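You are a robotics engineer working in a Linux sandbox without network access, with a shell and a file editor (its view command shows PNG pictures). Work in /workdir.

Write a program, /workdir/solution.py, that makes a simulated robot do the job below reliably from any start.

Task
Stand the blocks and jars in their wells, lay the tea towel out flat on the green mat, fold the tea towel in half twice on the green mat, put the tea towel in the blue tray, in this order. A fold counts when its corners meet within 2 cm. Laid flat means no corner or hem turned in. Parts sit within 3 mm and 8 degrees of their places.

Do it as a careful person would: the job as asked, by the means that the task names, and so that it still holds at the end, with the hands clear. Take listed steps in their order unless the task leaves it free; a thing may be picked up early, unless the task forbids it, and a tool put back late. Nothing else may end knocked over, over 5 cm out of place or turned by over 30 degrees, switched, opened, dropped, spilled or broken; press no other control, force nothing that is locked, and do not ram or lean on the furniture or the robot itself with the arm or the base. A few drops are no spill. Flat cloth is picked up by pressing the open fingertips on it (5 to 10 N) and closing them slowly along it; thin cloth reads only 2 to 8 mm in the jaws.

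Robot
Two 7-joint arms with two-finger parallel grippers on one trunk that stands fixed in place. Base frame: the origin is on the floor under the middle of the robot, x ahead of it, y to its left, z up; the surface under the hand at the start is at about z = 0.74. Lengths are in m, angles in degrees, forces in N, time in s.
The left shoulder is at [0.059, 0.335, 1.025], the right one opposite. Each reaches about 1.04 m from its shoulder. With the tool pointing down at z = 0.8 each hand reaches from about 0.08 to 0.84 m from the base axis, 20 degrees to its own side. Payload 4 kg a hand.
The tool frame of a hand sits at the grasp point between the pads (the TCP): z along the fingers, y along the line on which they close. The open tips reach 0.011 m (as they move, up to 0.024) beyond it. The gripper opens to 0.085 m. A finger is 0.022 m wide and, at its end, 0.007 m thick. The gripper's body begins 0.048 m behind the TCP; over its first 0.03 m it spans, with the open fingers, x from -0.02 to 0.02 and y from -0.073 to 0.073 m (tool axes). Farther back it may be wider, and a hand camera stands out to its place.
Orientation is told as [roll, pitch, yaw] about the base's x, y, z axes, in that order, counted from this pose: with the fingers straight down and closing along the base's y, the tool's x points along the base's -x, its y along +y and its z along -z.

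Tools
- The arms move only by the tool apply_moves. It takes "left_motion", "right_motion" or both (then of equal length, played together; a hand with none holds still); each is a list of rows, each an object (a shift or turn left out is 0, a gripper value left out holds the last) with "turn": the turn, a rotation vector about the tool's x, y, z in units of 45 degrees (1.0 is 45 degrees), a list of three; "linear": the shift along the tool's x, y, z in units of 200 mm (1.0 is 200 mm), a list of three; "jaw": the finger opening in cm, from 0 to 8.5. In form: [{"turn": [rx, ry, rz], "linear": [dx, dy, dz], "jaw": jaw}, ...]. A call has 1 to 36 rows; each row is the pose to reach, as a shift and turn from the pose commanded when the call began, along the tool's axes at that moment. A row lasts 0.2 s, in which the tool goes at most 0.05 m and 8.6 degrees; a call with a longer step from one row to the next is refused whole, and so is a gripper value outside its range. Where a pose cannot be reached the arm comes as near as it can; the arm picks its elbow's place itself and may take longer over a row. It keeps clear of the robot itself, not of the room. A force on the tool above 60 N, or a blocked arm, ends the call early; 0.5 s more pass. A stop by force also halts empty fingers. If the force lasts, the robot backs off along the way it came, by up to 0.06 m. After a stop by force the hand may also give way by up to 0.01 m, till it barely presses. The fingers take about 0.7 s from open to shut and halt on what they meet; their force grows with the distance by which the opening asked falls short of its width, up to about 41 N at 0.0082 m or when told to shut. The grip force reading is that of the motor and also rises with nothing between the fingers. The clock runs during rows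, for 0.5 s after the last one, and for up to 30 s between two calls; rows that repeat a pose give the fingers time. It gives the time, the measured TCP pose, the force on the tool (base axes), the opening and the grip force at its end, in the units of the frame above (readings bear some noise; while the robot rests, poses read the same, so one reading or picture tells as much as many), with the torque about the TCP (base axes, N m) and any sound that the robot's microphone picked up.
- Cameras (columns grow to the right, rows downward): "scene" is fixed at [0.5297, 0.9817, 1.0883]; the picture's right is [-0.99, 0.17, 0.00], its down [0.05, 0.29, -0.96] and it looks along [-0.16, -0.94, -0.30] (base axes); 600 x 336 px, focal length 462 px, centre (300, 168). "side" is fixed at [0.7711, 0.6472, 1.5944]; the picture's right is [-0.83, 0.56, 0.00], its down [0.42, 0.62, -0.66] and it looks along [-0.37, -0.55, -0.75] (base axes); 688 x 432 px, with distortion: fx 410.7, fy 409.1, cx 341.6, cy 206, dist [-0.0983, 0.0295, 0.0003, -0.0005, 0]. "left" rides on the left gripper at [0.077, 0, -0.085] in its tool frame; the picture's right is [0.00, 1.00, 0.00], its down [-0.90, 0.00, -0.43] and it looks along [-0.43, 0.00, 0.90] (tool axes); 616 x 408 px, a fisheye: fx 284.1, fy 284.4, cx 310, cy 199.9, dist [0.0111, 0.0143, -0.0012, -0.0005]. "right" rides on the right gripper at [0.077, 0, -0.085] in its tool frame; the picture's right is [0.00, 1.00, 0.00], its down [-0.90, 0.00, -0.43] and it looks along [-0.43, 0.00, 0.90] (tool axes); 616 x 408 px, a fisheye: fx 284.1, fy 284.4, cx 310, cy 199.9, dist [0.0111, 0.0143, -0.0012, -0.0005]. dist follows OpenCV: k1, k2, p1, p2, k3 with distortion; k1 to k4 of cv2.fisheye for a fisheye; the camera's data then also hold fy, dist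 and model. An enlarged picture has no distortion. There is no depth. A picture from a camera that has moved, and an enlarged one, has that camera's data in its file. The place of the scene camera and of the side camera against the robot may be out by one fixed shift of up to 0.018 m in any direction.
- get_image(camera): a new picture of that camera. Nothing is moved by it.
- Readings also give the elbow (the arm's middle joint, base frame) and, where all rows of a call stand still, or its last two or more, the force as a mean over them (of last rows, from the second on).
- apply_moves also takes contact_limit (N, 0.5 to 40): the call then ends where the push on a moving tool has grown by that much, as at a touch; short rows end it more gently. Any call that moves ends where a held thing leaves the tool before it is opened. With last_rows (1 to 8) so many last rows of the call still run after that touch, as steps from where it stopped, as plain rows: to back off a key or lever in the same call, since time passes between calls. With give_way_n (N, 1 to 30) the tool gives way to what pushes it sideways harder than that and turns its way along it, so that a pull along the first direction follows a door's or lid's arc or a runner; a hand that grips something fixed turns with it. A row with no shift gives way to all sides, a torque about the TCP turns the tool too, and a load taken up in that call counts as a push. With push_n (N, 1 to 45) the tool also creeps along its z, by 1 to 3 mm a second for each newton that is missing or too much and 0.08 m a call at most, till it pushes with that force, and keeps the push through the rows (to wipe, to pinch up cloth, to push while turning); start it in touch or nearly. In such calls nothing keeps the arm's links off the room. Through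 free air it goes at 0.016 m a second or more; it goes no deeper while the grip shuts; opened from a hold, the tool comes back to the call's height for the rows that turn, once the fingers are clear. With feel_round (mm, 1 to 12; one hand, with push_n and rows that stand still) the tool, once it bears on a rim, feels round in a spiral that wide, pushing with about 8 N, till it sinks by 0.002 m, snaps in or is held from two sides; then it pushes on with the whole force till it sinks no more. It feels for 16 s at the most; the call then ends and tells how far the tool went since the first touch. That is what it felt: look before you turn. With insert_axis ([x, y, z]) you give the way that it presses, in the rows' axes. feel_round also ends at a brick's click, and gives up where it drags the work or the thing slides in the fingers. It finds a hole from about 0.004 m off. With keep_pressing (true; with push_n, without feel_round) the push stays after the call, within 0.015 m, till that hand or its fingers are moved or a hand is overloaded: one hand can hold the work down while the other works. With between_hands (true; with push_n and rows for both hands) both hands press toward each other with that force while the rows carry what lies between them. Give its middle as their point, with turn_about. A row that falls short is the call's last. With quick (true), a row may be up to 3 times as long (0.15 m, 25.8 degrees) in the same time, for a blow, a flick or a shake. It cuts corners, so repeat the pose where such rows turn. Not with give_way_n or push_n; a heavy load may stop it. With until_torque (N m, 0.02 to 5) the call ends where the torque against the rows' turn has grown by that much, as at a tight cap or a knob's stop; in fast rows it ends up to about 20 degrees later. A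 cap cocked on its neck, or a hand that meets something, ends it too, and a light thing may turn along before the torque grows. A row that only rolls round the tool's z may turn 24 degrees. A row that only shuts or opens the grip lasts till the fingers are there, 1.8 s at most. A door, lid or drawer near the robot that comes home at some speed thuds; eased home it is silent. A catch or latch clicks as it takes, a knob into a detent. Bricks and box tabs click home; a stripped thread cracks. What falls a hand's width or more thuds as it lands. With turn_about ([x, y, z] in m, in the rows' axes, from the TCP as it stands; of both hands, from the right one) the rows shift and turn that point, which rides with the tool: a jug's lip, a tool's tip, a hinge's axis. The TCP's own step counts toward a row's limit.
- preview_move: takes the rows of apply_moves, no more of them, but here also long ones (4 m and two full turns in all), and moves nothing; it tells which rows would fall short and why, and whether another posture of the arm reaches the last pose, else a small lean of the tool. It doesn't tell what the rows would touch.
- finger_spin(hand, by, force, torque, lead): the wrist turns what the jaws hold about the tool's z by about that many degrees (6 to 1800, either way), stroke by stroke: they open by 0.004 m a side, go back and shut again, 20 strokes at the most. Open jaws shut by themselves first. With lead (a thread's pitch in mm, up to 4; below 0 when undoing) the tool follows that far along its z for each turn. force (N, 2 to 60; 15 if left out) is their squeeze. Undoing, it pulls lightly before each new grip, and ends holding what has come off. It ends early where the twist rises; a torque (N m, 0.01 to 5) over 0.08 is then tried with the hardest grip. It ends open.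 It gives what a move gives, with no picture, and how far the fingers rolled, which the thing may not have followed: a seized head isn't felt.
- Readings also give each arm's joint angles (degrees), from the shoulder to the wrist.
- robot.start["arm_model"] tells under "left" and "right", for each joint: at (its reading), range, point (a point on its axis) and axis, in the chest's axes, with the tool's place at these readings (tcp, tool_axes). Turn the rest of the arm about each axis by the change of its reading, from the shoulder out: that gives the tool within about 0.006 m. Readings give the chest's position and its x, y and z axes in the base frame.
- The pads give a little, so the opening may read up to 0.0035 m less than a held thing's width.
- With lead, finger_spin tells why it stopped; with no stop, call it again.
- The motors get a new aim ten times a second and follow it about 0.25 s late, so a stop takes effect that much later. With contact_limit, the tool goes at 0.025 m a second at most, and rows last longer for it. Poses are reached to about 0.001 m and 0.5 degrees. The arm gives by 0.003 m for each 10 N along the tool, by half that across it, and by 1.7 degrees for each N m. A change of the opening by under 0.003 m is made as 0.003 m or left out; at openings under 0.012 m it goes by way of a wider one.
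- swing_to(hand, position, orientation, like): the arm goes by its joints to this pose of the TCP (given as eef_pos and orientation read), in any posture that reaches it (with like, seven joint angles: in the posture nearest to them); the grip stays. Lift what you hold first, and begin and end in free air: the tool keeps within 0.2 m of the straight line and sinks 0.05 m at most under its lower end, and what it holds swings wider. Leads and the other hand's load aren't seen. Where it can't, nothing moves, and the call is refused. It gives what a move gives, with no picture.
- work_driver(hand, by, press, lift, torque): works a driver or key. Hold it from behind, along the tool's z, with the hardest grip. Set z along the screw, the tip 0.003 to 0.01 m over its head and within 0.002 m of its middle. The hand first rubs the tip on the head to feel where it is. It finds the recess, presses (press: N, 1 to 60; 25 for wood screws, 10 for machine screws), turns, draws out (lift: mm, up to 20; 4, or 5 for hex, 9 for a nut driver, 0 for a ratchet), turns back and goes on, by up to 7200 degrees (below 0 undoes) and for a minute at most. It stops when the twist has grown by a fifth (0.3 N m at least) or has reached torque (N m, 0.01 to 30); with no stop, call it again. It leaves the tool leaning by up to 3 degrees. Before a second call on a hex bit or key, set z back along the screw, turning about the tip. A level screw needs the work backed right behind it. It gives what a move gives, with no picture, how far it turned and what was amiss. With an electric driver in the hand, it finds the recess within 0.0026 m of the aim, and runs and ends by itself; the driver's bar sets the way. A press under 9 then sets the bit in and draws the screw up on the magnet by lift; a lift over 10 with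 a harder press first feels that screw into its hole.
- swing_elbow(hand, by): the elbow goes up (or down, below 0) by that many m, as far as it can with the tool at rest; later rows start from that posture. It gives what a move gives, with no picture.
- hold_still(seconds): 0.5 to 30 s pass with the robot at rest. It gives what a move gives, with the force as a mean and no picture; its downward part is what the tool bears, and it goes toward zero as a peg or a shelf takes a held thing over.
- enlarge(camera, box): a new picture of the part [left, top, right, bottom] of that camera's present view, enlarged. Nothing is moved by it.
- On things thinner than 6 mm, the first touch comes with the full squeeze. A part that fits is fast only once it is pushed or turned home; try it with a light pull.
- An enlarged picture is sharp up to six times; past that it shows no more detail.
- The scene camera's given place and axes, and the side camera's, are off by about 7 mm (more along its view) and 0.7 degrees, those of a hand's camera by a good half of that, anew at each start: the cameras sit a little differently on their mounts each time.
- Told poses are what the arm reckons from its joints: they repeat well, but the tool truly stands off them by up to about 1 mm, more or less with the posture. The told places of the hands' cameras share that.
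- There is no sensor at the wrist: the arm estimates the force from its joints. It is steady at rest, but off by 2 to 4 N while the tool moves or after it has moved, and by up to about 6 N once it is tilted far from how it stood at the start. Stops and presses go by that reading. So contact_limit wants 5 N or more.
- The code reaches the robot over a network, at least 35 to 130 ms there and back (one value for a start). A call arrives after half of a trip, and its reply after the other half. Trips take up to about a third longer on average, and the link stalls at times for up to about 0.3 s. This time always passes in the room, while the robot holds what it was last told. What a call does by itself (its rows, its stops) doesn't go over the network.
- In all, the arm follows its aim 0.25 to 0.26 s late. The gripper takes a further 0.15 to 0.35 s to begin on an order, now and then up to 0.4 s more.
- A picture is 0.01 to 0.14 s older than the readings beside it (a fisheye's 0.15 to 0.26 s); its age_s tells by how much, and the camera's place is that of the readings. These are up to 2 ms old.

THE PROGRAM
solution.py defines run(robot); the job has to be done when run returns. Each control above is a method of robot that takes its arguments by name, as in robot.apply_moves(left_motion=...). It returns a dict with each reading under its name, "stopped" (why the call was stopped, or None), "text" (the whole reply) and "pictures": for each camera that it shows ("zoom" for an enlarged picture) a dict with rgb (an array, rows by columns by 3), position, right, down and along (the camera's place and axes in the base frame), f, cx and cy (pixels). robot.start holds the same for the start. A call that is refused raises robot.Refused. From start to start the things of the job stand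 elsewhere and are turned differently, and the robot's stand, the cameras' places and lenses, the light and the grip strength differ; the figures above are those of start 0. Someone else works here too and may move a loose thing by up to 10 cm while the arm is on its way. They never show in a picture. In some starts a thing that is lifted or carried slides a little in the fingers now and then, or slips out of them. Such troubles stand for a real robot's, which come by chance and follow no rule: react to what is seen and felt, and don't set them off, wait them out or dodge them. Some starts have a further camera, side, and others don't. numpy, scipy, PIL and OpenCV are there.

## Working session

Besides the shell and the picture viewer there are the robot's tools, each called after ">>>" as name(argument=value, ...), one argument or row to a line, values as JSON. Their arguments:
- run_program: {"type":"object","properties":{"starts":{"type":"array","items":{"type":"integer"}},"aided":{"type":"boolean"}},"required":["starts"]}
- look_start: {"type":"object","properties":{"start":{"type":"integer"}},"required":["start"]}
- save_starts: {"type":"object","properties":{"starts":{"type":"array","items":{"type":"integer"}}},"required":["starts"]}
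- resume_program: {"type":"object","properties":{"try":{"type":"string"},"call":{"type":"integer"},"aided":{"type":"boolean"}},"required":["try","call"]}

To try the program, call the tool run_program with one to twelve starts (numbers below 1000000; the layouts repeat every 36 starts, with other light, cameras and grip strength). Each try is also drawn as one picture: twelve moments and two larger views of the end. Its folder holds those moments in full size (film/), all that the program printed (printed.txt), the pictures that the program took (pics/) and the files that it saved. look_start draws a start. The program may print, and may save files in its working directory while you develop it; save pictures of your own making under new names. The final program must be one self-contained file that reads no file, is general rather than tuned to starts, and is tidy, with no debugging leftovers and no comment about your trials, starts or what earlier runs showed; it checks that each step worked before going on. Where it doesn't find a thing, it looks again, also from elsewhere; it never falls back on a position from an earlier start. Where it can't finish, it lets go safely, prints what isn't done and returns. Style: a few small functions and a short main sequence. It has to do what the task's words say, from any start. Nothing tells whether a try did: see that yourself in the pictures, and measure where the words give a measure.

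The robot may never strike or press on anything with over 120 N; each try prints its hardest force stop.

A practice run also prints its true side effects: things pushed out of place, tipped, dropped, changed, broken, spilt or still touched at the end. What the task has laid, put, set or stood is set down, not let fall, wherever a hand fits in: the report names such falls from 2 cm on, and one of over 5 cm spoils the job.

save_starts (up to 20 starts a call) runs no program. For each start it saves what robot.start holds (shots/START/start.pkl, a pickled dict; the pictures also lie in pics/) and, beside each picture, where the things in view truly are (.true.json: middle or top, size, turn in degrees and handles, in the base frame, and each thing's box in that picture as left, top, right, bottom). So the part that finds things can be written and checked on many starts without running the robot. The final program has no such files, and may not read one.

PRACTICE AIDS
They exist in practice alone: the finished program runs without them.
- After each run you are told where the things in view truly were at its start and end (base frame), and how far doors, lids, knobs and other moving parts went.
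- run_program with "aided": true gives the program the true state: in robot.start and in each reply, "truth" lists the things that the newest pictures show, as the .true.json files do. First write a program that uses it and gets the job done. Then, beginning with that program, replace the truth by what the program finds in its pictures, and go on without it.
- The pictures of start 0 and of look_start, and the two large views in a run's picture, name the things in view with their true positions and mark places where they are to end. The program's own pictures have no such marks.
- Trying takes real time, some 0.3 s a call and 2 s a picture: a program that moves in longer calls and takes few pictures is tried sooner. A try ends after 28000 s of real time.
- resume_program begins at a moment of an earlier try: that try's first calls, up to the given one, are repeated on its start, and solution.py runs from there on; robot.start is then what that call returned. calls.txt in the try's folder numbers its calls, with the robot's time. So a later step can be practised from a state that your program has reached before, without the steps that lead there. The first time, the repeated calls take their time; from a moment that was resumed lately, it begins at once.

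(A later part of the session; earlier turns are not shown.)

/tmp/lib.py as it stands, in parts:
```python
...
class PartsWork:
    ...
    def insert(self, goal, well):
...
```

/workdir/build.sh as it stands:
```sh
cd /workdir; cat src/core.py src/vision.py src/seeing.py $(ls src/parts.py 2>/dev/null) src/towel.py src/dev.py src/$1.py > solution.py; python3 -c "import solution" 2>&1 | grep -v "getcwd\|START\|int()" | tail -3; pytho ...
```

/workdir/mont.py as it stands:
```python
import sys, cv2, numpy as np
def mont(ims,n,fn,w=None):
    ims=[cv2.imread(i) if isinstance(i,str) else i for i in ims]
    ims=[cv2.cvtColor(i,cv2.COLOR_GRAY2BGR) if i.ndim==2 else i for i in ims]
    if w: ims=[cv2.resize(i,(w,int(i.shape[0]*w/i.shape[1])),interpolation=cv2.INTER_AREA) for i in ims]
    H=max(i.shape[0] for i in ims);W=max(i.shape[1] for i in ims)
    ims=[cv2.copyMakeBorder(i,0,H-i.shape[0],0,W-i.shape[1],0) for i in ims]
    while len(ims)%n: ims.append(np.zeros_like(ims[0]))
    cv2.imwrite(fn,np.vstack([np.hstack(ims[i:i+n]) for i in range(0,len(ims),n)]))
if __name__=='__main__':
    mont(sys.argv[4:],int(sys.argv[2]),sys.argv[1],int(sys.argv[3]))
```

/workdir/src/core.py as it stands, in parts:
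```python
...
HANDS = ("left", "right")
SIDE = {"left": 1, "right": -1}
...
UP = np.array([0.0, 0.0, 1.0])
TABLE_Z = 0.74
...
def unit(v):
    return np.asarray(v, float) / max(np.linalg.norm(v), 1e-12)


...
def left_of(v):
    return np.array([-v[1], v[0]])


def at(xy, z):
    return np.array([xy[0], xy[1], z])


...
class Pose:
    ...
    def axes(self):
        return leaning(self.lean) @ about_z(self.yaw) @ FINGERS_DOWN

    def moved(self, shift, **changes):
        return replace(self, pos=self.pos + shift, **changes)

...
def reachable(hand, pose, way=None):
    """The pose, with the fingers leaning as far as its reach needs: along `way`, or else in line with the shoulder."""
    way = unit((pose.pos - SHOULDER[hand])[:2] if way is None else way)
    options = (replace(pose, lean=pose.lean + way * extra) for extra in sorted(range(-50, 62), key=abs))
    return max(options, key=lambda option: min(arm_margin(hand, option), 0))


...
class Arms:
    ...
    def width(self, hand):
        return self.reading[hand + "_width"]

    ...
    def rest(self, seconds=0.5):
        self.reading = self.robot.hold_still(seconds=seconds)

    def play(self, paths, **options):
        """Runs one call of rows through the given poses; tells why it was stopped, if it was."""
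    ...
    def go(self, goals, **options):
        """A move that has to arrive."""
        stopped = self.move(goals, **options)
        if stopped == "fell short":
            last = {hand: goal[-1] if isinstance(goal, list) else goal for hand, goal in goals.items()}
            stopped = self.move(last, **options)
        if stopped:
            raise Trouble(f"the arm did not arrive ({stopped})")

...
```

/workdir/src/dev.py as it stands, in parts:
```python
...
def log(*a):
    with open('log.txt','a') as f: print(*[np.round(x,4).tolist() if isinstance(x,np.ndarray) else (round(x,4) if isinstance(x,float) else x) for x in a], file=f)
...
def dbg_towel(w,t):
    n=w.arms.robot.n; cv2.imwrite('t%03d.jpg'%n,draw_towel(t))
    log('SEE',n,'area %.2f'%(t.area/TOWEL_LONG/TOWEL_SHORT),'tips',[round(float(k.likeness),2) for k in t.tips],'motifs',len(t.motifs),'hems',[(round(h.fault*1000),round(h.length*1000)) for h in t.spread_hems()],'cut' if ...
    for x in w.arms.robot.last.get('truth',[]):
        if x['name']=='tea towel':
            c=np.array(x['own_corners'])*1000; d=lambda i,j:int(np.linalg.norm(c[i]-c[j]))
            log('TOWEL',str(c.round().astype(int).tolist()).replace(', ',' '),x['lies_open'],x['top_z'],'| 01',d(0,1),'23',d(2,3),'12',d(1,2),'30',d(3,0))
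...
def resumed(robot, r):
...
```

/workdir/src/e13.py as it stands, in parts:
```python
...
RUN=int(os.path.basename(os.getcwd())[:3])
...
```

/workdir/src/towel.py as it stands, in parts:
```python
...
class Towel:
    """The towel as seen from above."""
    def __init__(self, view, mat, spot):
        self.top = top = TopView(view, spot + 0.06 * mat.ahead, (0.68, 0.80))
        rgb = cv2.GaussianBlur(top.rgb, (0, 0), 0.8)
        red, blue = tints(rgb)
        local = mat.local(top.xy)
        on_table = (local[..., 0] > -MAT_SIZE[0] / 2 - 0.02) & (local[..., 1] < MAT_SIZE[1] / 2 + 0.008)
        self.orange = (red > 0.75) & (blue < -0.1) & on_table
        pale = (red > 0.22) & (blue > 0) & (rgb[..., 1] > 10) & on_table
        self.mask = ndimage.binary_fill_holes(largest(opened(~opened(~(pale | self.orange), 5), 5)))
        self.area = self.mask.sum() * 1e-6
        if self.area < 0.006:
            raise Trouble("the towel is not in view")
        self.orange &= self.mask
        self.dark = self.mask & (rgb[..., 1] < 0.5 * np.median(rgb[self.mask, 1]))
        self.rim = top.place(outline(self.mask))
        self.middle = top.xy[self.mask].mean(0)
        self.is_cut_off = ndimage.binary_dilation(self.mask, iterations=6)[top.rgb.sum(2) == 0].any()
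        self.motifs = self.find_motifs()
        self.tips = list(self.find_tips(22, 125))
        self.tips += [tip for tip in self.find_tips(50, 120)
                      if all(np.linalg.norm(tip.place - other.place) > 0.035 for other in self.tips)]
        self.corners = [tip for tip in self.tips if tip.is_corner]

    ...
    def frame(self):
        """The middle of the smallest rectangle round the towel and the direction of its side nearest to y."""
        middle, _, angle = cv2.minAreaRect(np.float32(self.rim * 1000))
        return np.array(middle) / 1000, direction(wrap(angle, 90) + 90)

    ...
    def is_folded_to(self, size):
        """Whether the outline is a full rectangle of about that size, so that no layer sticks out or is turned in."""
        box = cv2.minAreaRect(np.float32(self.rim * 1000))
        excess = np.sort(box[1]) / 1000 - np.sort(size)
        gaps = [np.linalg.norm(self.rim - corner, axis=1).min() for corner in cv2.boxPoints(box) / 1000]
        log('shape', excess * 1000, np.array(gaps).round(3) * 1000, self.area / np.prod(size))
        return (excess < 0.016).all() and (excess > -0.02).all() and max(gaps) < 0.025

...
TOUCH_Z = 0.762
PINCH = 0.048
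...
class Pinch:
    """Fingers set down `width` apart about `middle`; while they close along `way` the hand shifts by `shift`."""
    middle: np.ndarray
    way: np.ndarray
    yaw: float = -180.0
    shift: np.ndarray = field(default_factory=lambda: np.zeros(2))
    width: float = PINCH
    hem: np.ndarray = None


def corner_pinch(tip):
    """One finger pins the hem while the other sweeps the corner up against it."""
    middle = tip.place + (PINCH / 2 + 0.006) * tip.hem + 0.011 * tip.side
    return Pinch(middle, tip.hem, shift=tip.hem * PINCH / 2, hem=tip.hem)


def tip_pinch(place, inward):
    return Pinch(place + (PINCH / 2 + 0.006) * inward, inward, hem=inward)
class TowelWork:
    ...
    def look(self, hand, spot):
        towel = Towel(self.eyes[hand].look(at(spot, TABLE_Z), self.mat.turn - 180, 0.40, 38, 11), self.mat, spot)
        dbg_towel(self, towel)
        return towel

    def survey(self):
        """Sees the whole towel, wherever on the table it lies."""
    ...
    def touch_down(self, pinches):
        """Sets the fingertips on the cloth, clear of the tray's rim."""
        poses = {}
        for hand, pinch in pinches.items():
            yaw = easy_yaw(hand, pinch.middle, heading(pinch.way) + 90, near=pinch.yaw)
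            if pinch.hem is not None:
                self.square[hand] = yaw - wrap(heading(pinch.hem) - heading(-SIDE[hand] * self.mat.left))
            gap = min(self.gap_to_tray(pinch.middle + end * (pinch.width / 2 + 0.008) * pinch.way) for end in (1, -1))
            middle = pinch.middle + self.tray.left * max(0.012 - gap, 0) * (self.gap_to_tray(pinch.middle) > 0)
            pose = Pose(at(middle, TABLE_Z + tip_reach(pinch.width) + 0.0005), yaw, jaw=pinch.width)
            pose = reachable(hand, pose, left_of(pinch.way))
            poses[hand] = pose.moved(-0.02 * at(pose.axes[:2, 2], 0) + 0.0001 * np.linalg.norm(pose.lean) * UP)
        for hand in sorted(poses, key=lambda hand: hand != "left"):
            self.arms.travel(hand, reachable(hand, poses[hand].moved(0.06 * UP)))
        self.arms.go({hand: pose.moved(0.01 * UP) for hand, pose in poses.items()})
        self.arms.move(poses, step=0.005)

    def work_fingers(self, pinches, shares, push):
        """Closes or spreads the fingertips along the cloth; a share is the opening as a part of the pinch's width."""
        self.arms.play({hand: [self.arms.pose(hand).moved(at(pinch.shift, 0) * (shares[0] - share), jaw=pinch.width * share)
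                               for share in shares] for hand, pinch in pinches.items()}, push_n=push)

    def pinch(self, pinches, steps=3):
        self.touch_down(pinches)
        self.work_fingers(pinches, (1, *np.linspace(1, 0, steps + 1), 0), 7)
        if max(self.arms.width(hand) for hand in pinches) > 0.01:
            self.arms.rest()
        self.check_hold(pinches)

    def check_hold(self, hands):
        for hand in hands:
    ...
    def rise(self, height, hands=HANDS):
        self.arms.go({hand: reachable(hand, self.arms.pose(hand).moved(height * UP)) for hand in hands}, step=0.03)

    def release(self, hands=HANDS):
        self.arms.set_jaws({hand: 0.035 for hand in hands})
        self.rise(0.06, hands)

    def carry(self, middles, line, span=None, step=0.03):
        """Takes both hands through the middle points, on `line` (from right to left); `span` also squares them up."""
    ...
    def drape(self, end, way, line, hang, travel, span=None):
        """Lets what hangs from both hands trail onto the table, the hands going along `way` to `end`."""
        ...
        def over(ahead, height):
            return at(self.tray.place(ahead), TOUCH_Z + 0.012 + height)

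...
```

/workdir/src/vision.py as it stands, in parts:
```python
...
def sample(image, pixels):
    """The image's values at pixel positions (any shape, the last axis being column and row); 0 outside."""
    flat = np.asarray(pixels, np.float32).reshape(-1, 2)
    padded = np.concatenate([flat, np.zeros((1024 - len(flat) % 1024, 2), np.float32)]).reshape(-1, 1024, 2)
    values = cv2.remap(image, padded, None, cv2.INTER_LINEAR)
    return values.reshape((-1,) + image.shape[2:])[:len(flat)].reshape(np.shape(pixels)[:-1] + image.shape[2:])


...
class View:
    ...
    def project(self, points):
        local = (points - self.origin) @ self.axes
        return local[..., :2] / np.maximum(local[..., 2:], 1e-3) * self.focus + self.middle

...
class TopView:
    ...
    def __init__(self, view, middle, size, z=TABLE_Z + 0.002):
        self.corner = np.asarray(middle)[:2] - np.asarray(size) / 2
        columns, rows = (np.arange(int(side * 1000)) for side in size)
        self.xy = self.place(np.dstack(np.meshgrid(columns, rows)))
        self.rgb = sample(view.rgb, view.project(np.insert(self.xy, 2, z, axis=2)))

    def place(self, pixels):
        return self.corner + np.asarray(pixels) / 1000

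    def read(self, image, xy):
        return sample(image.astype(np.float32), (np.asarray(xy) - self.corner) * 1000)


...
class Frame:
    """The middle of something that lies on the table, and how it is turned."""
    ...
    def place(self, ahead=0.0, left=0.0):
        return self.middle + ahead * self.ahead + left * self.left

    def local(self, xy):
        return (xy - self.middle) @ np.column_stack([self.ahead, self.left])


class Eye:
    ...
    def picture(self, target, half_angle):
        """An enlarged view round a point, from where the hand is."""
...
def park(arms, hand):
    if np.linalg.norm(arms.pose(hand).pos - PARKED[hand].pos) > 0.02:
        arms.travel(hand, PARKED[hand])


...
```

```bash
cd /workdir; grep -v "^#" runs/037*/log.txt | cut -c1-260; grep -v "^#" runs/038*/log.txt | cut -c1-260; echo; cut -c1-200 runs/030*/log.txt | tail -32
```

```text
SEE 7 area 0.52 tips [1.13, 0.5, 0.5, 1.15] motifs 9 hems [] 
TOWEL [[561 30 741] [553 31 741] [236 36 741] [244 29 741]] 0.51 0.755 | 01 8 23 10 12 317 30 317
(1, 0.006, 0.048, 1, 0, 7) w 0.0029 0.0029 before [[1 -1 1] [-7 0 1]] pinched [[13 -12 1] [5 -12 0]] lifted [[10 -9 37] [6 -35 1]]
SEE 25 area 0.51 tips [-0.06, 0.5, 0.5, 1.15] motifs 9 hems [] 
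TOWEL [[564 36 742] [554 29 741] [246 30 741] [258 24 741]] 0.5 0.755 | 01 12 23 13 12 308 30 306
(-1, -0.003, 0.048, 1, 4, 7) w 0.0024 0.0024 before [[12 -7 1] [0 -1 1]] pinched [[0 -11 1] [-9 -6 1]] lifted [[1 -4 35] [-17 -24 1]]
SEE 44 area 0.51 tips [0.15, 0.5, 0.5, 1.15] motifs 9 hems [] 
TOWEL [[561 30 742] [560 32 741] [247 0 741] [263 16 743]] 0.5 0.764 | 01 2 23 22 12 314 30 298
(1, -0.003, 0.06, 1, 3, 7) w 0.004 0.0035 before [[0 -2 2] [-1 0 1]] pinched [[15 2 13] [10 2 2]] lifted [[13 2 59] [8 2 48]]
SEE 63 area 0.51 tips [0.56, 0.5, 0.5, 0.72] motifs 9 hems [] 
TOWEL [[568 69 742] [559 78 741] [262 -4 741] [276 -3 743]] 0.49 0.76 | 01 12 23 14 12 308 30 300
(-1, 0.006, 0.06, 0, 0, 7) w 0.0103 0.0103 before [[15 0 3] [1 -1 1]] pinched [[3 -16 2] [-10 -18 1]] lifted [[2 2 33] [-1 -47 1]]
SEE 81 area 0.50 tips [1.08, 0.5, 0.5, 1.1] motifs 9 hems [] 
TOWEL [[570 55 741] [567 70 742] [263 -9 741] [265 40 743]] 0.49 0.773 | 01 15 23 49 12 314 30 305
(1, 0.006, 0.07, 0, 0, 6) w 0.004 0.004 before [[0 -2 1] [-3 13 2]] pinched [[17 -10 1] [13 -13 0]] lifted [[16 -8 38] [7 -2 21]]
SEE 99 area 0.49 tips [1.0, 0.5, 0.5, 0.92] motifs 9 hems [] 
TOWEL [[575 53 741] [556 73 741] [269 -9 741] [279 39 743]] 0.48 0.77 | 01 27 23 49 12 298 30 296
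(-1, -0.003, 0.07, 0.5, 3, 6) w 0.0033 0.0033 before [[12 47 3] [2 -1 1]] pinched [[28 6 13] [-8 0 1]] lifted [[25 6 61] [-9 -1 49]]
SEE 118 area 0.47 tips [0.5, 0.5, 1.11] motifs 9 hems [] 
TOWEL [[567 38 741] [550 70 741] [264 28 741] [303 28 759]] 0.47 0.769 | 01 36 23 42 12 289 30 264
SEE 7 area 0.52 tips [1.15, 0.5, 0.5, 1.15] motifs 9 hems [] 
TOWEL [[561 30 741] [553 31 741] [236 36 741] [244 29 741]] 0.51 0.755 | 01 8 23 10 12 317 30 317
(1, -0.003, 0.048, 1, 4, 7) w 0.0044 0.0044 before [[1 -1 1] [-7 0 1]] pinched [[8 1 10] [1 2 1]] lifted [[6 1 56] [-1 2 47]]
SEE 26 area 0.50 tips [-0.39, 0.5, 0.5, -0.05] motifs 9 hems [] 
TOWEL [[564 53 745] [557 59 741] [252 28 741] [264 21 741]] 0.49 0.765 | 01 10 23 13 12 306 30 301
(-1, 0.006, 0.048, 1, 0, 7) w 0.004 0.004 before [[14 -8 1] [2 -1 1]] pinched [[3 -17 2] [-10 -16 1]] lifted [[3 -8 36] [-10 -7 33]]
SEE 44 area 0.50 tips [0.5, 0.5, 1.15, 0.6] motifs 9 hems [] 
TOWEL [[550 30 742] [552 45 741] [246 33 741] [259 24 742]] 0.49 0.759 | 01 15 23 15 12 306 30 291
(1, 0.006, 0.06, 0, 0, 7) w 0.0044 0.004 before [[0 -1 2] [2 14 1]] pinched [[15 0 5] [7 0 8]] lifted [[14 0 52] [6 0 54]]
SEE 62 area 0.50 tips [1.15, 0.5, 0.5, 1.15] motifs 9 hems [] 
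TOWEL [[564 31 741] [558 43 747] [248 30 741] [256 20 741]] 0.49 0.759 | 01 14 23 12 12 310 30 308
(-1, -0.003, 0.06, 1, 3, 7) w 0.0121 0.0117 before [[2 -2 1] [-6 8 1]] pinched [[-13 -3 3] [-11 2 12]] lifted [[-14 -2 50] [-20 -22 15]]
SEE 81 area 0.51 tips [1.12, 0.5, 0.5, 1.15] motifs 9 hems [] 
TOWEL [[559 21 741] [558 37 743] [249 9 748] [254 38 743]] 0.5 0.759 | 01 16 23 29 12 310 30 305
(1, -0.003, 0.07, 0.5, 3, 6) w 0.0044 0.0044 before [[2 0 1] [1 16 3]] pinched [[14 1 4] [5 1 15]] lifted [[13 1 51] [4 1 62]]
SEE 100 area 0.48 tips [1.15, 0.5, 0.5, 0.34] motifs 9 hems [] 
TOWEL [[561 57 741] [554 55 752] [258 6 747] [266 33 743]] 0.48 0.769 | 01 13 23 28 12 300 30 295
(-1, 0.006, 0.07, 0, 0, 6) w 0.0035 0.0035 before [[12 27 3] [4 0 7]] pinched [[-2 0 4] [-8 -15 1]] lifted [[-2 0 51] [-7 -10 36]]
SEE 118 area 0.49 tips [-0.2, -0.33, 0.5, 0.5, 1.15] motifs 9 hems [] 
TOWEL [[560 27 741] [555 40 746] [251 14 743] [251 28 744]] 0.48 0.77 | 01 14 23 14 12 305 30 309

# 13 get_image 1s    
TOWEL pinched [[554 39 745] [544 50 741] [238 36 741] [251 28 741]] 0.46 0.768
# 14 get_image 2s    
# 15 get_image 2s    
# 16 mv 7s 356.3 l [0.5412 0.2442 0.8607] [0.1 0.2 -134.8] F[1.0 0.9 -0.4] w0.0020 g27 e[0.3 0.29 1.37] | r [0.5446 0.0485 0.8596] [0.1 0.1 135.0] F[-0.5 0.3 0.5] w0.0029 g29 e[0.32 -0.13 1.29]  
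# 17 mv 10s 359.6 l [0.6129 0.2424 1.0826] [-0.1 0.0 -135.8] F[1.6 0.1 0.3] w0.0020 g27 e[0.3 0.29 1.37] | r [0.6125 0.0455 1.0821] [-11.1 1.8 133.9] F[-0.5 -0.3 -0.1] w0.0029 g29 e[0.31 -0.16 1.32]  
# 18 hold_still 3s 361.2   
# 19 get_image 1s    
TOWEL hang [[625 38 1064] [615 50 1060] [603 44 773] [612 35 799]] 0.08 1.083
# 20 mv 14s 366.5 l [0.3226 0.244 0.8724] [-0.1 0.1 -135.9] F[0.5 1.6 -0.5] w0.0020 g27 e[0.15 0.31 1.44] | r [0.3222 0.0472 0.8726] [0.0 -0.2 134.0] F[0.0 0.3 1.3] w0.0029 g29 e[0.19 -0.15 1.38]  
# 21 get_image 1s    
TOWEL leg1 [[332 37 854] [321 49 850] [529 37 741] [492 19 744]] 0.37 0.874
# 22 mv 6s 369.5 l [0.49 0.2436 0.8595] [0.2 -0.4 -135.8] F[1.0 0.9 -0.6] w0.0020 g27 e[0.27 0.29 1.39] | r [0.4905 0.0467 0.8603] [0.0 0.2 134.0] F[-0.3 -1.2 0.4] w0.0029 g29 e[0.29 -0.14 1.32]  
# 23 get_image 1s    
TOWEL mid [[500 37 842] [490 48 838] [529 37 741] [492 19 744]] 0.23 0.862
# 24 get_image 2s    
# 25 get_image 2s    
# 26 mv 12s 372.7 l [0.535 0.2431 0.7655] [0.1 0.1 -135.8] F[1.6 0.5 1.6] w0.0020 g27 e[0.35 0.28 1.33] | r [0.5343 0.0463 0.7658] [0.0 0.1 134.0] F[0.7 -0.5 1.3] w0.0029 g29 e[0.33 -0.11 1.26]  
# 27 get_image 2s    
TOWEL down [[544 36 747] [533 48 743] [530 38 741] [492 18 744]] 0.25 0.773
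hem [0.5526, 0.1448]
# 28 mv 10s 374.7 l [0.535 0.2428 0.766] [0.1 0.1 -136.3] F[1.6 0.6 1.7] w0.0495 g0 e[0.35 0.28 1.33] | r [0.534 0.0461 0.7655] [0.2 -0.2 134.0] F[-0.7 0.4 0.8] w0.0504 g0 e[0.34 -0.11 1.26]  
# 29 mv 8s 376.0 l [0.5351 0.2429 0.8259] [0.1 0.2 -136.3] F[1.2 0.6 -1.0] w0.0495 g0 e[0.32 0.29 1.36] | r [0.5336 0.0461 0.8254] [0.2 -0.2 134.0] F[-0.3 -0.9 0.0] w0.0504 g0 e[0.32 -0.13 1.29]  
# 30 mv 1s 377.0 r [0.533 0.0464 0.9002] [0.1 -0.2 134.0] F[-0.3 -0.2 1.2] w0.0504 g0 e[0.3 -0.14 1.31]  
# 31 swing_to 5s 382.6 r [0.4493 -0.4002 0.9698] [0.0 0.0 179.8] F[0.8 0.1 1.0] w0.0504 g0 e[0.18 -0.36 1.43]  
# 32 mv 2s 383.9 l [0.5351 0.2431 0.9006] [0.2 0.2 -136.3] F[0.5 1.2 0.7] w0.0495 g0 e[0.28 0.29 1.38]  
# 33 swing_to 2s 386.0 l [0.4019 0.0697 1.0485] [-0.1 0.2 180.0] F[1.6 0.6 0.9] w0.0495 g0 e[0.16 0.26 1.43]  
# 34 mv 1s 387.4 l [0.4033 0.071 1.0485] [0.2 -0.2 180.0] F[1.4 1.6 0.4] w0.0851 g0 e[0.16 0.26 1.43]  
# 35 enlarge 2s    
SEE 35 area 0.28 tips [0.0, 0.0, -0.56, -0.47] motifs 6 hems [] 
TOWEL [[545 27 748] [535 43 745] [527 35 741] [492 18 744]] 0.27 0.771 | 01 19 23 39 12 12 30 53
shape [19.2728, 16.7237] [10.0, 12.0, 12.0, 3.0] 1.126
```

```bash
cd /workdir; sed -n '/^RUN=/,$p' runs/030_start143/solution.py | tail -60 | cut -c1-240; python3 mont.py v/m.png 4 400 runs/030_start143/{g_left,g_right,h_left,h_right}.jpg runs/030_start143/t005.jpg runs/030_start143/t035.jpg runs/038_start143/g0.jpg runs/037_start143/g1.jpg
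```

```text
RUN=int(os.path.basename(os.getcwd())[:3])
RUN=int(os.path.basename(os.getcwd())[:3])
START=int(os.getcwd().split('start')[-1])
TABLE={29:dict(m='mid',push=7,steps=16,w=0.055),30:dict(m='zig',d=0.024,wt=0.08,inn=0.0),31:dict(m='mid',push=15,steps=16,w=0.055),32:dict(m='zig',d=0.018,wt=0.065,inn=0.0)}
VAR=TABLE[RUN]
def mid(self,towel):
    middle, line = towel.frame(); near = left_of(line); pinches={}
    for hand, yaw in (("left", -90), ("right", -270)):
        spot = towel.edge(middle, SIDE[hand] * line) - 0.016 * SIDE[hand] * line
        spot = (towel.edge(spot, near) + towel.edge(spot, -near)) / 2 - 0.003 * near
        pinches[hand] = Pinch(spot, near, yaw, width=VAR['w'])
    self.touch_down(pinches)
    self.work_fingers(pinches, (1,1, *np.linspace(1, 0, VAR['steps'] + 1), 0), VAR['push'])
    log('widths', self.arms.width('left'), self.arms.width('right'))
    self.rise(0.17)
    end = self.mat.place(-0.11, np.clip(-self.mat.middle[1], -0.05, 0.05))
    self.drape(end, -self.mat.ahead, self.mat.left, 0.145, 0.23)
    self.release()
def zig(self,towel):
    line, pinches = towel.frame()[1], {}
    for hand, yaw in (("left", -135), ("right", -225)):
        inward = unit(left_of(line) - SIDE[hand] * line)
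        corner = towel.rim[np.argmin(towel.rim @ inward)]
        pinches[hand] = Pinch(corner + VAR['d'] * inward, left_of(inward), yaw, -SIDE[hand] * VAR['inn'] * line, VAR['wt'])
    self.pinch(pinches, 9)
    log('widths', self.arms.width('left'), self.arms.width('right')); dbg_truth(self,'pinched')
    for h in HANDS: cv2.imwrite('g_%s.jpg'%h,self.arms.robot.get_image(camera=h)['pictures'][h]['rgb'][...,::-1])
    hem=self.mat.place(np.clip(0.58-self.mat.middle[0],0,0.15),self.mat.local(towel.middle)[1]); A=self.mat.ahead
    P=lambda a,h: at(hem+a*A,TOUCH_Z+h)
    self.rise(0.1)
    self.carry([P(0.06,0.32)],self.mat.left); self.arms.rest(1.0); dbg_truth(self,'hang')
    self.carry(np.linspace(P(0.04,0.29),P(-0.23,0.11),6),self.mat.left,step=0.02); dbg_truth(self,'leg1')
    arc=[P(-0.17+0.152*np.sin(a),0.003+0.135*np.cos(a)) for a in np.radians(np.arange(0,91,15))]
    self.carry(arc[:4],self.mat.left,step=0.02); dbg_truth(self,'mid')
    for h in HANDS: cv2.imwrite('h_%s.jpg'%h,self.arms.robot.get_image(camera=h)['pictures'][h]['rgb'][...,::-1])
    self.carry(arc[4:],self.mat.left,step=0.015); dbg_truth(self,'down'); log('hem',hem)
    self.arms.set_jaws({h:0.05 for h in HANDS}); self.rise(0.06)
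def run(robot):
    log(VAR)
    try:
        arms,eyes,mat=resumed(robot,'028_start%d'%START)
        w=TowelWork.__new__(TowelWork); w.arms,w.eyes,w.mat,w.bed,w.square=arms,eyes,mat,mat,{}
        t=eval(re.search(r'TRAY (\[.*?\]) (\S+)',open('/workdir/runs/028_start%d/log.txt'%START).read()).expand(r'(\1,\2)')); w.tray=Frame(np.array(t[0]),t[1])
        towel=w.survey(); globals()[VAR['m']](w,towel); w.survey().is_folded_to((0.228,0.158))
    except Exception as e:
        import traceback; log(traceback.format_exc()[-700:])
import re
```

View /workdir/v/m.png

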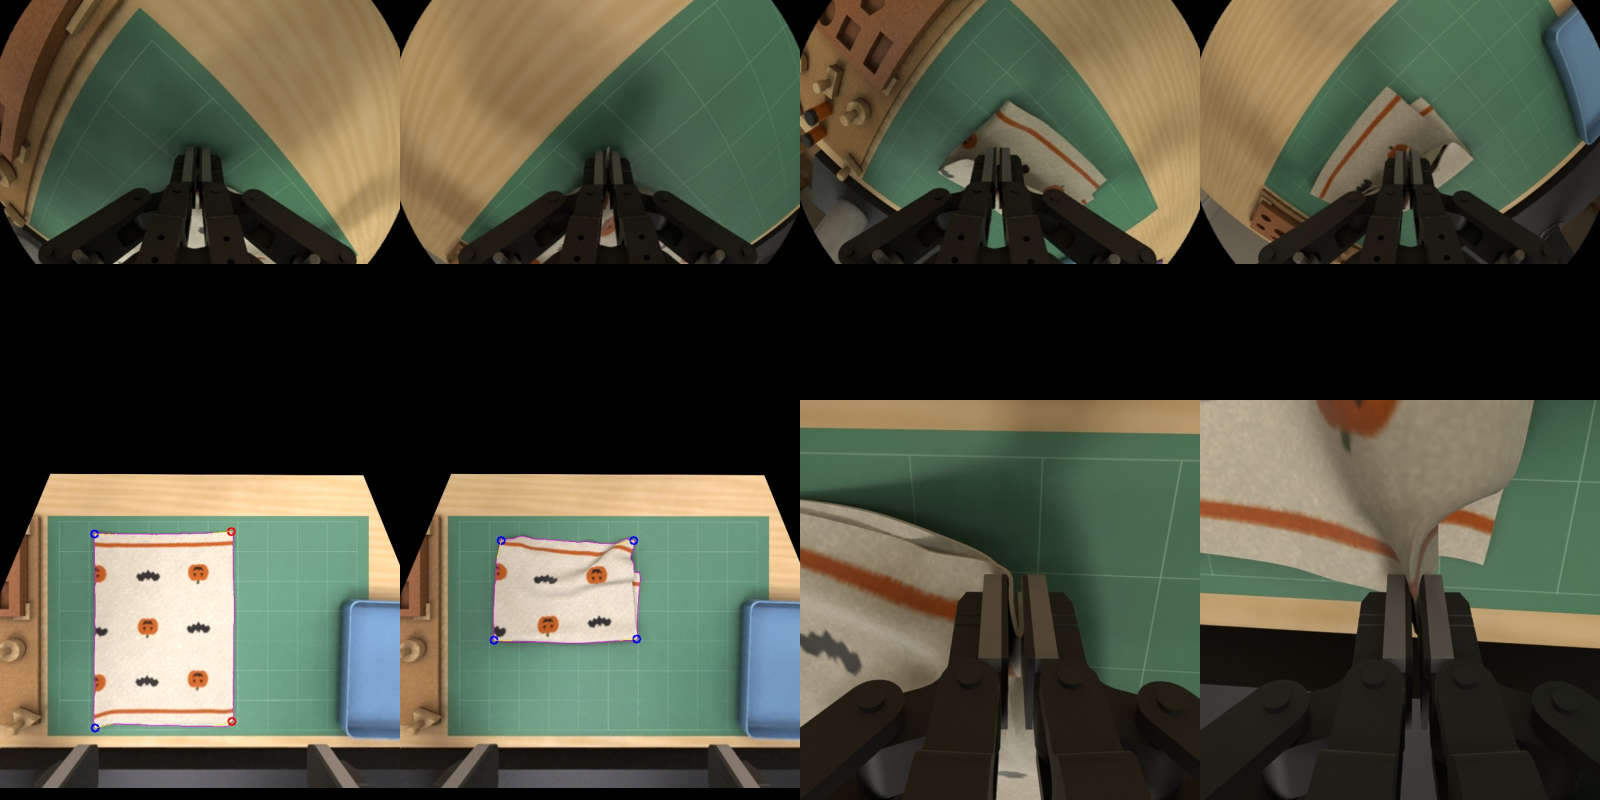

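```bash
cd /workdir; cp src/towel.py src/towel_v2.py.bak; python3 - <<'E'
import re
p='src/towel.py'; s=open(p).read()
s=s.replace('''    hem: np.ndarray = None


def corner_pinch''','''    hem: np.ndarray = None
    tilt: float = 0.0


def edge_pinch(edge, inward, yaw, width=PINCH):
    """One finger pins the layers while the other, set on the mat beside their edge, pushes them all up against it."""
    return Pinch(edge + (width / 2 - 0.004) * inward, inward, yaw, inward * width / 2, width, tilt=3.5)


def corner_pinch''')
s=s.replace('''yaw, jaw=pinch.width)
            pose = reachable(hand, pose, left_of(pinch.way))
            poses[hand] = pose.moved(-0.02 * at(pose.axes[:2, 2], 0) + 0.0001 * np.linalg.norm(pose.lean) * UP)''','''yaw, pinch.tilt * pinch.way, pinch.width)
            pose = reachable(hand, pose, left_of(pinch.way))
            poses[hand] = pose.moved(-0.02 * at(pose.axes[:2, 2], 0) + (0.0001 * np.linalg.norm(pose.lean) + 0.0005 * pinch.tilt) * UP)''')
s=s.replace('''    def work_fingers(self, pinches, shares, push):
        """Closes or spreads the fingertips along the cloth; a share is the opening as a part of the pinch's width."""
        self.arms.play({hand: [self.arms.pose(hand).moved(at(pinch.shift, 0) * (shares[0] - share), jaw=pinch.width * share)
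                               for share in shares] for hand, pinch in pinches.items()}, push_n=push)

    def pinch(self, pinches, steps=3):
        self.touch_down(pinches)
        self.work_fingers(pinches, (1, *np.linspace(1, 0, steps + 1), 0), 7)
        if max''','''    def work_fingers(self, pinches, shares, push):
        """Closes or spreads the fingertips along the cloth; a share is the opening as a part of the pinch's width."""
        return self.arms.play({hand: [self.arms.pose(hand).moved(at(pinch.shift, 0) * (shares[0] - share), jaw=pinch.width * share)
                                      for share in shares] for hand, pinch in pinches.items()}, push_n=push)

    def pinch(self, pinches, steps=3):
        self.touch_down(pinches)
        share = 1.0
        for _ in range(3):
            if not self.work_fingers(pinches, (share, *np.linspace(share, 0, steps + 1), 0), 7):
                break
            share = min(max(self.arms.width(hand) / pinch.width for hand, pinch in pinches.items()), 1.0)
        if max''')
s=s.replace('''        self.orange = (red > 0.75) & (blue < -0.1) & on_table''','''        on_table &= top.clear
        self.orange = (red > 0.75) & (blue < -0.1) & on_table''')
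open(p,'w').write(s)
p='src/vision.py'; s=open(p).read()
s=s.replace('''        self.rgb = sample(view.rgb, view.project(np.insert(self.xy, 2, z, axis=2)))
''','''        pixels = view.project(np.insert(self.xy, 2, z, axis=2))
        self.rgb, self.clear = sample(view.rgb, pixels), sample(view.clear, pixels) > 0.5
''')
open(p,'w').write(s)
p='src/core.py'; s=open(p).read()
s=s.replace('''        if stopped == "fell short":
            last''','''        if stopped == "fell short" or (stopped and "left the tool" in stopped and all(self.width(hand) > 0.03 for hand in goals)):
            last''')
open(p,'w').write(s)
E
grep -h "left the tool\|held thing" runs/028*/log.txt | sed 's/.*e\[[^]]*\]//' | sort | uniq -c | head
cat > src/e14.py <<'E'
import re
START=int(os.getcwd().split('start')[-1])
TABLE={39:dict(m='zig',way=1,up=0.018,back=0.02,wipe=0),40:dict(m='zig',way=-1,up=0.003,back=0.04,wipe=0.05),41:dict(m='dbl',way=-1,crease='y'),42:dict(m='dbl',way=-1,crease='x')}
VAR=TABLE[RUN]
def snap(self,tag):
    ims=[self.arms.robot.enlarge(camera=h,box=[150,60,470,380])['pictures']['zoom']['rgb'][...,::-1] for h in HANDS]
    cv2.imwrite('g_%s.jpg'%tag,np.hstack([cv2.resize(i,(400,400)) for i in ims])); tr(self,tag)
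def tr(self,tag):
    for _ in range(2):
        for t in self.arms.robot.last.get('truth',[]):
            if t['name']=='tea towel': return log('TOWEL',tag,str((np.array(t['own_corners'])*1000).round().astype(int).tolist()).replace(', ',' '),t['lies_open'],t['top_z'],'hands',*[(self.arms.pose(h).pos*1000).round().astype(int).tolist() for h in HANDS],*[self.arms.width(h) for h in HANDS])
        self.arms.robot.get_image(camera='scene')
def zig(self,towel):
    line=towel.frame()[1]; way=-left_of(line)*VAR['way']; pinches={}
    for hand, yaw in (("left", -90), ("right", -270)):
        corner = towel.rim[np.argmax(towel.rim @ (way+SIDE[hand]*line))]
        edge=towel.edge(corner-0.014*SIDE[hand]*line-0.03*way,way)
        pinches[hand]=edge_pinch(edge,-way,yaw)
    self.pinch(pinches,13); self.rise(0.05); snap(self,'lift')
    way=self.mat.ahead*VAR['way']
    hem=self.mat.place(np.clip(0.58-self.mat.middle[0],0,0.15) if VAR['way']>0 else -0.1,self.mat.local(towel.middle)[1])
    P=lambda a,h: at(hem+a*way,TOUCH_Z+h)
    self.carry([P(0.03,0.15),P(0.04,0.29)],self.mat.left); self.arms.rest(1.0); tr(self,'hang')
    self.carry(np.linspace(P(0.02,0.26),P(-0.21,0.08),6),self.mat.left,step=0.02)
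    arc=[P(-0.16+0.10*np.sin(a),0.01+0.10*np.cos(a)) for a in np.radians(np.arange(0,46,15))]
    self.carry(arc,self.mat.left,step=0.02); tr(self,'mid')
    C={}
    for h in HANDS:
        spot=hem+SIDE[h]*0.11*self.mat.left
        t=Towel(self.eyes[h].picture(at(spot,TABLE_Z),35),self.mat,spot); dbg_towel(self,t)
        C[h]=t.rim[np.argmax(t.rim@(way+0.6*SIDE[h]*self.mat.left))]
    log('corners',C['left'],C['right']); mid=(C['left']+C['right'])/2; line=unit(C['left']-C['right'])
    self.carry([at(mid-(VAR['back']+0.02)*way,TOUCH_Z+0.055),at(mid-VAR['back']*way,TOUCH_Z+0.006+VAR['up'])],line,step=0.012); snap(self,'down')
    if VAR['wipe']:
        self.arms.play({h:[self.arms.pose(h).moved(at(way*0.03*s,0),jaw=0.06*s) for s in (0,.33,.66,1,1,1)] for h in HANDS}); snap(self,'open')
        self.arms.go({h:self.arms.pose(h).moved(at(way*VAR['wipe'],0)) for h in HANDS},step=0.008)
    else: self.arms.play({h:[self.arms.pose(h).moved(at(way*0.01*s,0),jaw=0.06) for s in (0,1,1)] for h in HANDS})
    self.rise(0.06); snap(self,'off')
def dbl(self,towel):
    middle,line=towel.frame(); near=left_of(line); pinches={}; cs='left' if self.mat.middle[1]<0.1 else 'right'
    for hand,yaw in (("left", -90), ("right", -270)):
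        out=SIDE[hand]*line; probe=towel.edge(middle,out)-0.03*out
        probe=(towel.edge(probe,near)+towel.edge(probe,-near))/2-0.003*near; edge=towel.edge(probe,out)
        pinches[hand]=Pinch(edge-0.008*out,near,yaw) if hand==cs and VAR['crease']=='x' else edge_pinch(edge,-out,-180)
    self.pinch(pinches,13); self.rise(0.05); snap(self,'lift'); self.rise(0.12)
    cv2.imwrite('s.jpg',self.arms.robot.enlarge(camera='scene',box=[200,60,480,260])['pictures']['zoom']['rgb'][...,::-1]); tr(self,'hang')
    end = self.mat.place(-0.11, np.clip(-self.mat.middle[1], -0.05, 0.05))
    self.drape(end, -self.mat.ahead, self.mat.left, 0.145, 0.23); snap(self,'down'); self.release()
def transfer(self,towel):
    middle,line=towel.frame(); way=left_of(line)*(VAR['way'] if VAR['m']=='zig' else 1); pinches={}
    for hand, yaw in (("left", -90), ("right", -270)):
        side=towel.edge(middle+0.03*way,SIDE[hand]*line)
        pinches[hand]=edge_pinch(towel.edge(side-0.02*SIDE[hand]*line,way)+0.003*way,-way,yaw,0.05)
    self.pinch(pinches,13); self.rise(0.05); snap(self,'tlift'); self.rise(0.12); tr(self,'thang')
    s=np.sign(way@self.tray.ahead); over=lambda a,h: at(self.tray.place(s*a),TOUCH_Z+0.012+h)
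    self.carry([over(-0.086, 0.18)], self.tray.left)
    self.carry([over(-0.086, 0.133), *np.linspace(over(-0.076, 0.121), over(0.055, 0), 6)], self.tray.left, step=0.015); snap(self,'tdown')
    self.release(); park(self.arms,'left'); self.look('right',self.tray.middle).is_folded_to((0.228,0.158))
def run(robot):
    log(VAR)
    try:
        arms,eyes,mat=resumed(robot,'028_start%d'%START)
        w=TowelWork.__new__(TowelWork); w.arms,w.eyes,w.mat,w.bed,w.square=arms,eyes,mat,mat,{}
        t=eval(re.search(r'TRAY (\[.*?\]) (\S+)',open('/workdir/runs/028_start%d/log.txt'%START).read()).expand(r'(\1,\2)')); w.tray=Frame(np.array(t[0]),t[1])
        towel=w.survey(); globals()[VAR['m']](w,towel); towel=w.survey(); towel.is_folded_to((0.228,0.158)); transfer(w,towel)
    except Exception as e:
        import traceback; log(traceback.format_exc()[-700:])
E
./build.sh e14; grep TRAY runs/028_start143/log.txt
```

```text
      1  stopped in row 4 (left hand): the held thing left the tool; the comman 
      1 TROUBLE the arm did not arrive (stopped in row 4 (left hand): the held thing left the tool; the commanded pose is now the measured one)
  File "<string>", line 1, in <module>
    import solution
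  File "/workdir/solution.py", line 1803, in <module>
TRAY [0.335, -0.2865] -2.1611 0.2138 0.2793
```

>>> resume_program(
  try="028_start143",
  call=154,
  aided=true,
)

```text
start 143: the program ran to its end; ended at 446 s after 57 calls; force stops 0; side effects: none; picture: runs/039_start143/film.png
truly, at the start (base frame, m): round printing block middle [0.368, 0.385, 0.769], turned -90.0 degrees; square printing block middle [0.254, 0.523, 0.769], turned 44.0 degrees; oblong printing block middle [0.373, 0.445, 0.769], turned -82.0 degrees; three-sided printing block middle [0.26, 0.367, 0.769], turned -54.0 degrees; six-sided printing block middle [0.346, 0.531, 0.769], turned -37.0 degrees; ink jar middle [0.318, 0.445, 0.77], turned -90.0 degrees; ink jar middle [0.265, 0.445, 0.77], turned -90.0 degrees; tea towel middle [0.393, 0.086, 0.759], its own corners [[0.43, -0.038, 0.741], [0.459, 0.115, 0.741], [0.321, 0.17, 0.741], [0.36, -0.006, 0.744]], 27% lying open; green mat top [0.403, 0.07, 0.74], turned -90.0 degrees; linen tray top [0.337, -0.287, 0.744], turned -92.0 degrees; printing block holder middle [0.498, 0.445, 0.758], turned -90.0 degrees; printing set board middle [0.413, 0.445, 0.748], turned -90.0 degrees; blue tray middle [0.337, -0.287, 0.755], turned -92.0 degrees
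truly, at the end (base frame, m): round printing block middle [0.368, 0.385, 0.769], turned -90.0 degrees; square printing block middle [0.254, 0.523, 0.769], turned 44.0 degrees; oblong printing block middle [0.373, 0.445, 0.769], turned -82.0 degrees; three-sided printing block middle [0.26, 0.368, 0.769], turned -54.0 degrees; six-sided printing block middle [0.346, 0.531, 0.769], turned -37.0 degrees; ink jar middle [0.318, 0.445, 0.77], turned -90.0 degrees; ink jar middle [0.265, 0.445, 0.77], turned -90.0 degrees; tea towel middle [0.328, -0.286, 0.75], its own corners [[0.41, -0.401, 0.745], [0.406, -0.395, 0.746], [0.407, -0.377, 0.745], [0.389, -0.393, 0.746]], 27% lying open; green mat top [0.403, 0.07, 0.74], turned -90.0 degrees; linen tray top [0.337, -0.287, 0.744], turned -92.0 degrees; printing block holder middle [0.498, 0.445, 0.758], turned -90.0 degrees; printing set board middle [0.413, 0.445, 0.748], turned -90.0 degrees; blue tray middle [0.337, -0.287, 0.755], turned -92.0 degrees
```

>>> resume_program(
  try="028_start143",
  call=154,
  aided=true,
)

```text
start 143: the program ran to its end; ended at 347 s after 10 calls; force stops 0; side effects: none; picture: runs/040_start143/film.png
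truly, at the start (base frame, m): round printing block middle [0.368, 0.385, 0.769], turned -90.0 degrees; square printing block middle [0.254, 0.523, 0.769], turned 44.0 degrees; oblong printing block middle [0.373, 0.445, 0.769], turned -82.0 degrees; three-sided printing block middle [0.26, 0.367, 0.769], turned -54.0 degrees; six-sided printing block middle [0.346, 0.531, 0.769], turned -37.0 degrees; ink jar middle [0.318, 0.445, 0.77], turned -90.0 degrees; ink jar middle [0.265, 0.445, 0.77], turned -90.0 degrees; tea towel middle [0.393, 0.086, 0.759], its own corners [[0.43, -0.038, 0.741], [0.459, 0.115, 0.741], [0.321, 0.17, 0.741], [0.36, -0.006, 0.744]], 27% lying open; green mat top [0.403, 0.07, 0.74], turned -90.0 degrees; linen tray top [0.337, -0.287, 0.744], turned -92.0 degrees; printing block holder middle [0.498, 0.445, 0.758], turned -90.0 degrees; printing set board middle [0.413, 0.445, 0.748], turned -90.0 degrees; blue tray middle [0.337, -0.287, 0.755], turned -92.0 degrees
truly, at the end (base frame, m): round printing block middle [0.368, 0.385, 0.769], turned -90.0 degrees; square printing block middle [0.254, 0.523, 0.769], turned 44.0 degrees; oblong printing block middle [0.373, 0.445, 0.769], turned -82.0 degrees; three-sided printing block middle [0.26, 0.368, 0.769], turned -54.0 degrees; six-sided printing block middle [0.346, 0.531, 0.769], turned -37.0 degrees; ink jar middle [0.318, 0.445, 0.77], turned -90.0 degrees; ink jar middle [0.265, 0.445, 0.77], turned -90.0 degrees; tea towel middle [0.398, 0.14, 0.742], its own corners [[0.561, 0.03, 0.741], [0.553, 0.031, 0.741], [0.236, 0.036, 0.741], [0.244, 0.029, 0.741]], 51% lying open; green mat top [0.403, 0.07, 0.74], turned -90.0 degrees; linen tray top [0.337, -0.287, 0.744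], turned -92.0 degrees; printing set board middle [0.413, 0.445, 0.748], turned -90.0 degrees; printing block holder middle [0.498, 0.445, 0.758], turned -90.0 degrees; blue tray middle [0.337, -0.287, 0.755], turned -92.0 degrees
```

>>> resume_program(
  try="028_start143",
  call=154,
  aided=true,
)

```text
start 143: the program ran to its end; ended at 428 s after 53 calls; force stops 0; side effects: none; picture: runs/041_start143/film.png
truly, at the start (base frame, m): round printing block middle [0.368, 0.385, 0.769], turned -90.0 degrees; square printing block middle [0.254, 0.523, 0.769], turned 44.0 degrees; oblong printing block middle [0.373, 0.445, 0.769], turned -82.0 degrees; three-sided printing block middle [0.26, 0.367, 0.769], turned -54.0 degrees; six-sided printing block middle [0.346, 0.531, 0.769], turned -37.0 degrees; ink jar middle [0.318, 0.445, 0.77], turned -90.0 degrees; ink jar middle [0.265, 0.445, 0.77], turned -90.0 degrees; tea towel middle [0.393, 0.086, 0.759], its own corners [[0.43, -0.038, 0.741], [0.459, 0.115, 0.741], [0.321, 0.17, 0.741], [0.36, -0.006, 0.744]], 27% lying open; green mat top [0.403, 0.07, 0.74], turned -90.0 degrees; linen tray top [0.337, -0.287, 0.744], turned -92.0 degrees; printing block holder middle [0.498, 0.445, 0.758], turned -90.0 degrees; printing set board middle [0.413, 0.445, 0.748], turned -90.0 degrees; blue tray middle [0.337, -0.287, 0.755], turned -92.0 degrees
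truly, at the end (base frame, m): round printing block middle [0.368, 0.385, 0.769], turned -90.0 degrees; square printing block middle [0.254, 0.523, 0.769], turned 44.0 degrees; oblong printing block middle [0.373, 0.445, 0.769], turned -82.0 degrees; three-sided printing block middle [0.26, 0.368, 0.769], turned -54.0 degrees; six-sided printing block middle [0.346, 0.531, 0.769], turned -37.0 degrees; ink jar middle [0.318, 0.445, 0.77], turned -90.0 degrees; ink jar middle [0.265, 0.445, 0.77], turned -90.0 degrees; tea towel middle [0.336, -0.278, 0.753], its own corners [[0.454, -0.365, 0.765], [0.362, -0.312, 0.747], [0.351, -0.4, 0.746], [0.328, -0.408, 0.748]], 30% lying open; green mat top [0.403, 0.07, 0.74], turned -90.0 degrees; linen tray top [0.337, -0.287, 0.744], turned -92.0 degrees; printing block holder middle [0.498, 0.445, 0.758], turned -90.0 degrees; printing set board middle [0.413, 0.445, 0.748], turned -90.0 degrees; blue tray middle [0.337, -0.287, 0.755], turned -92.0 degrees
```

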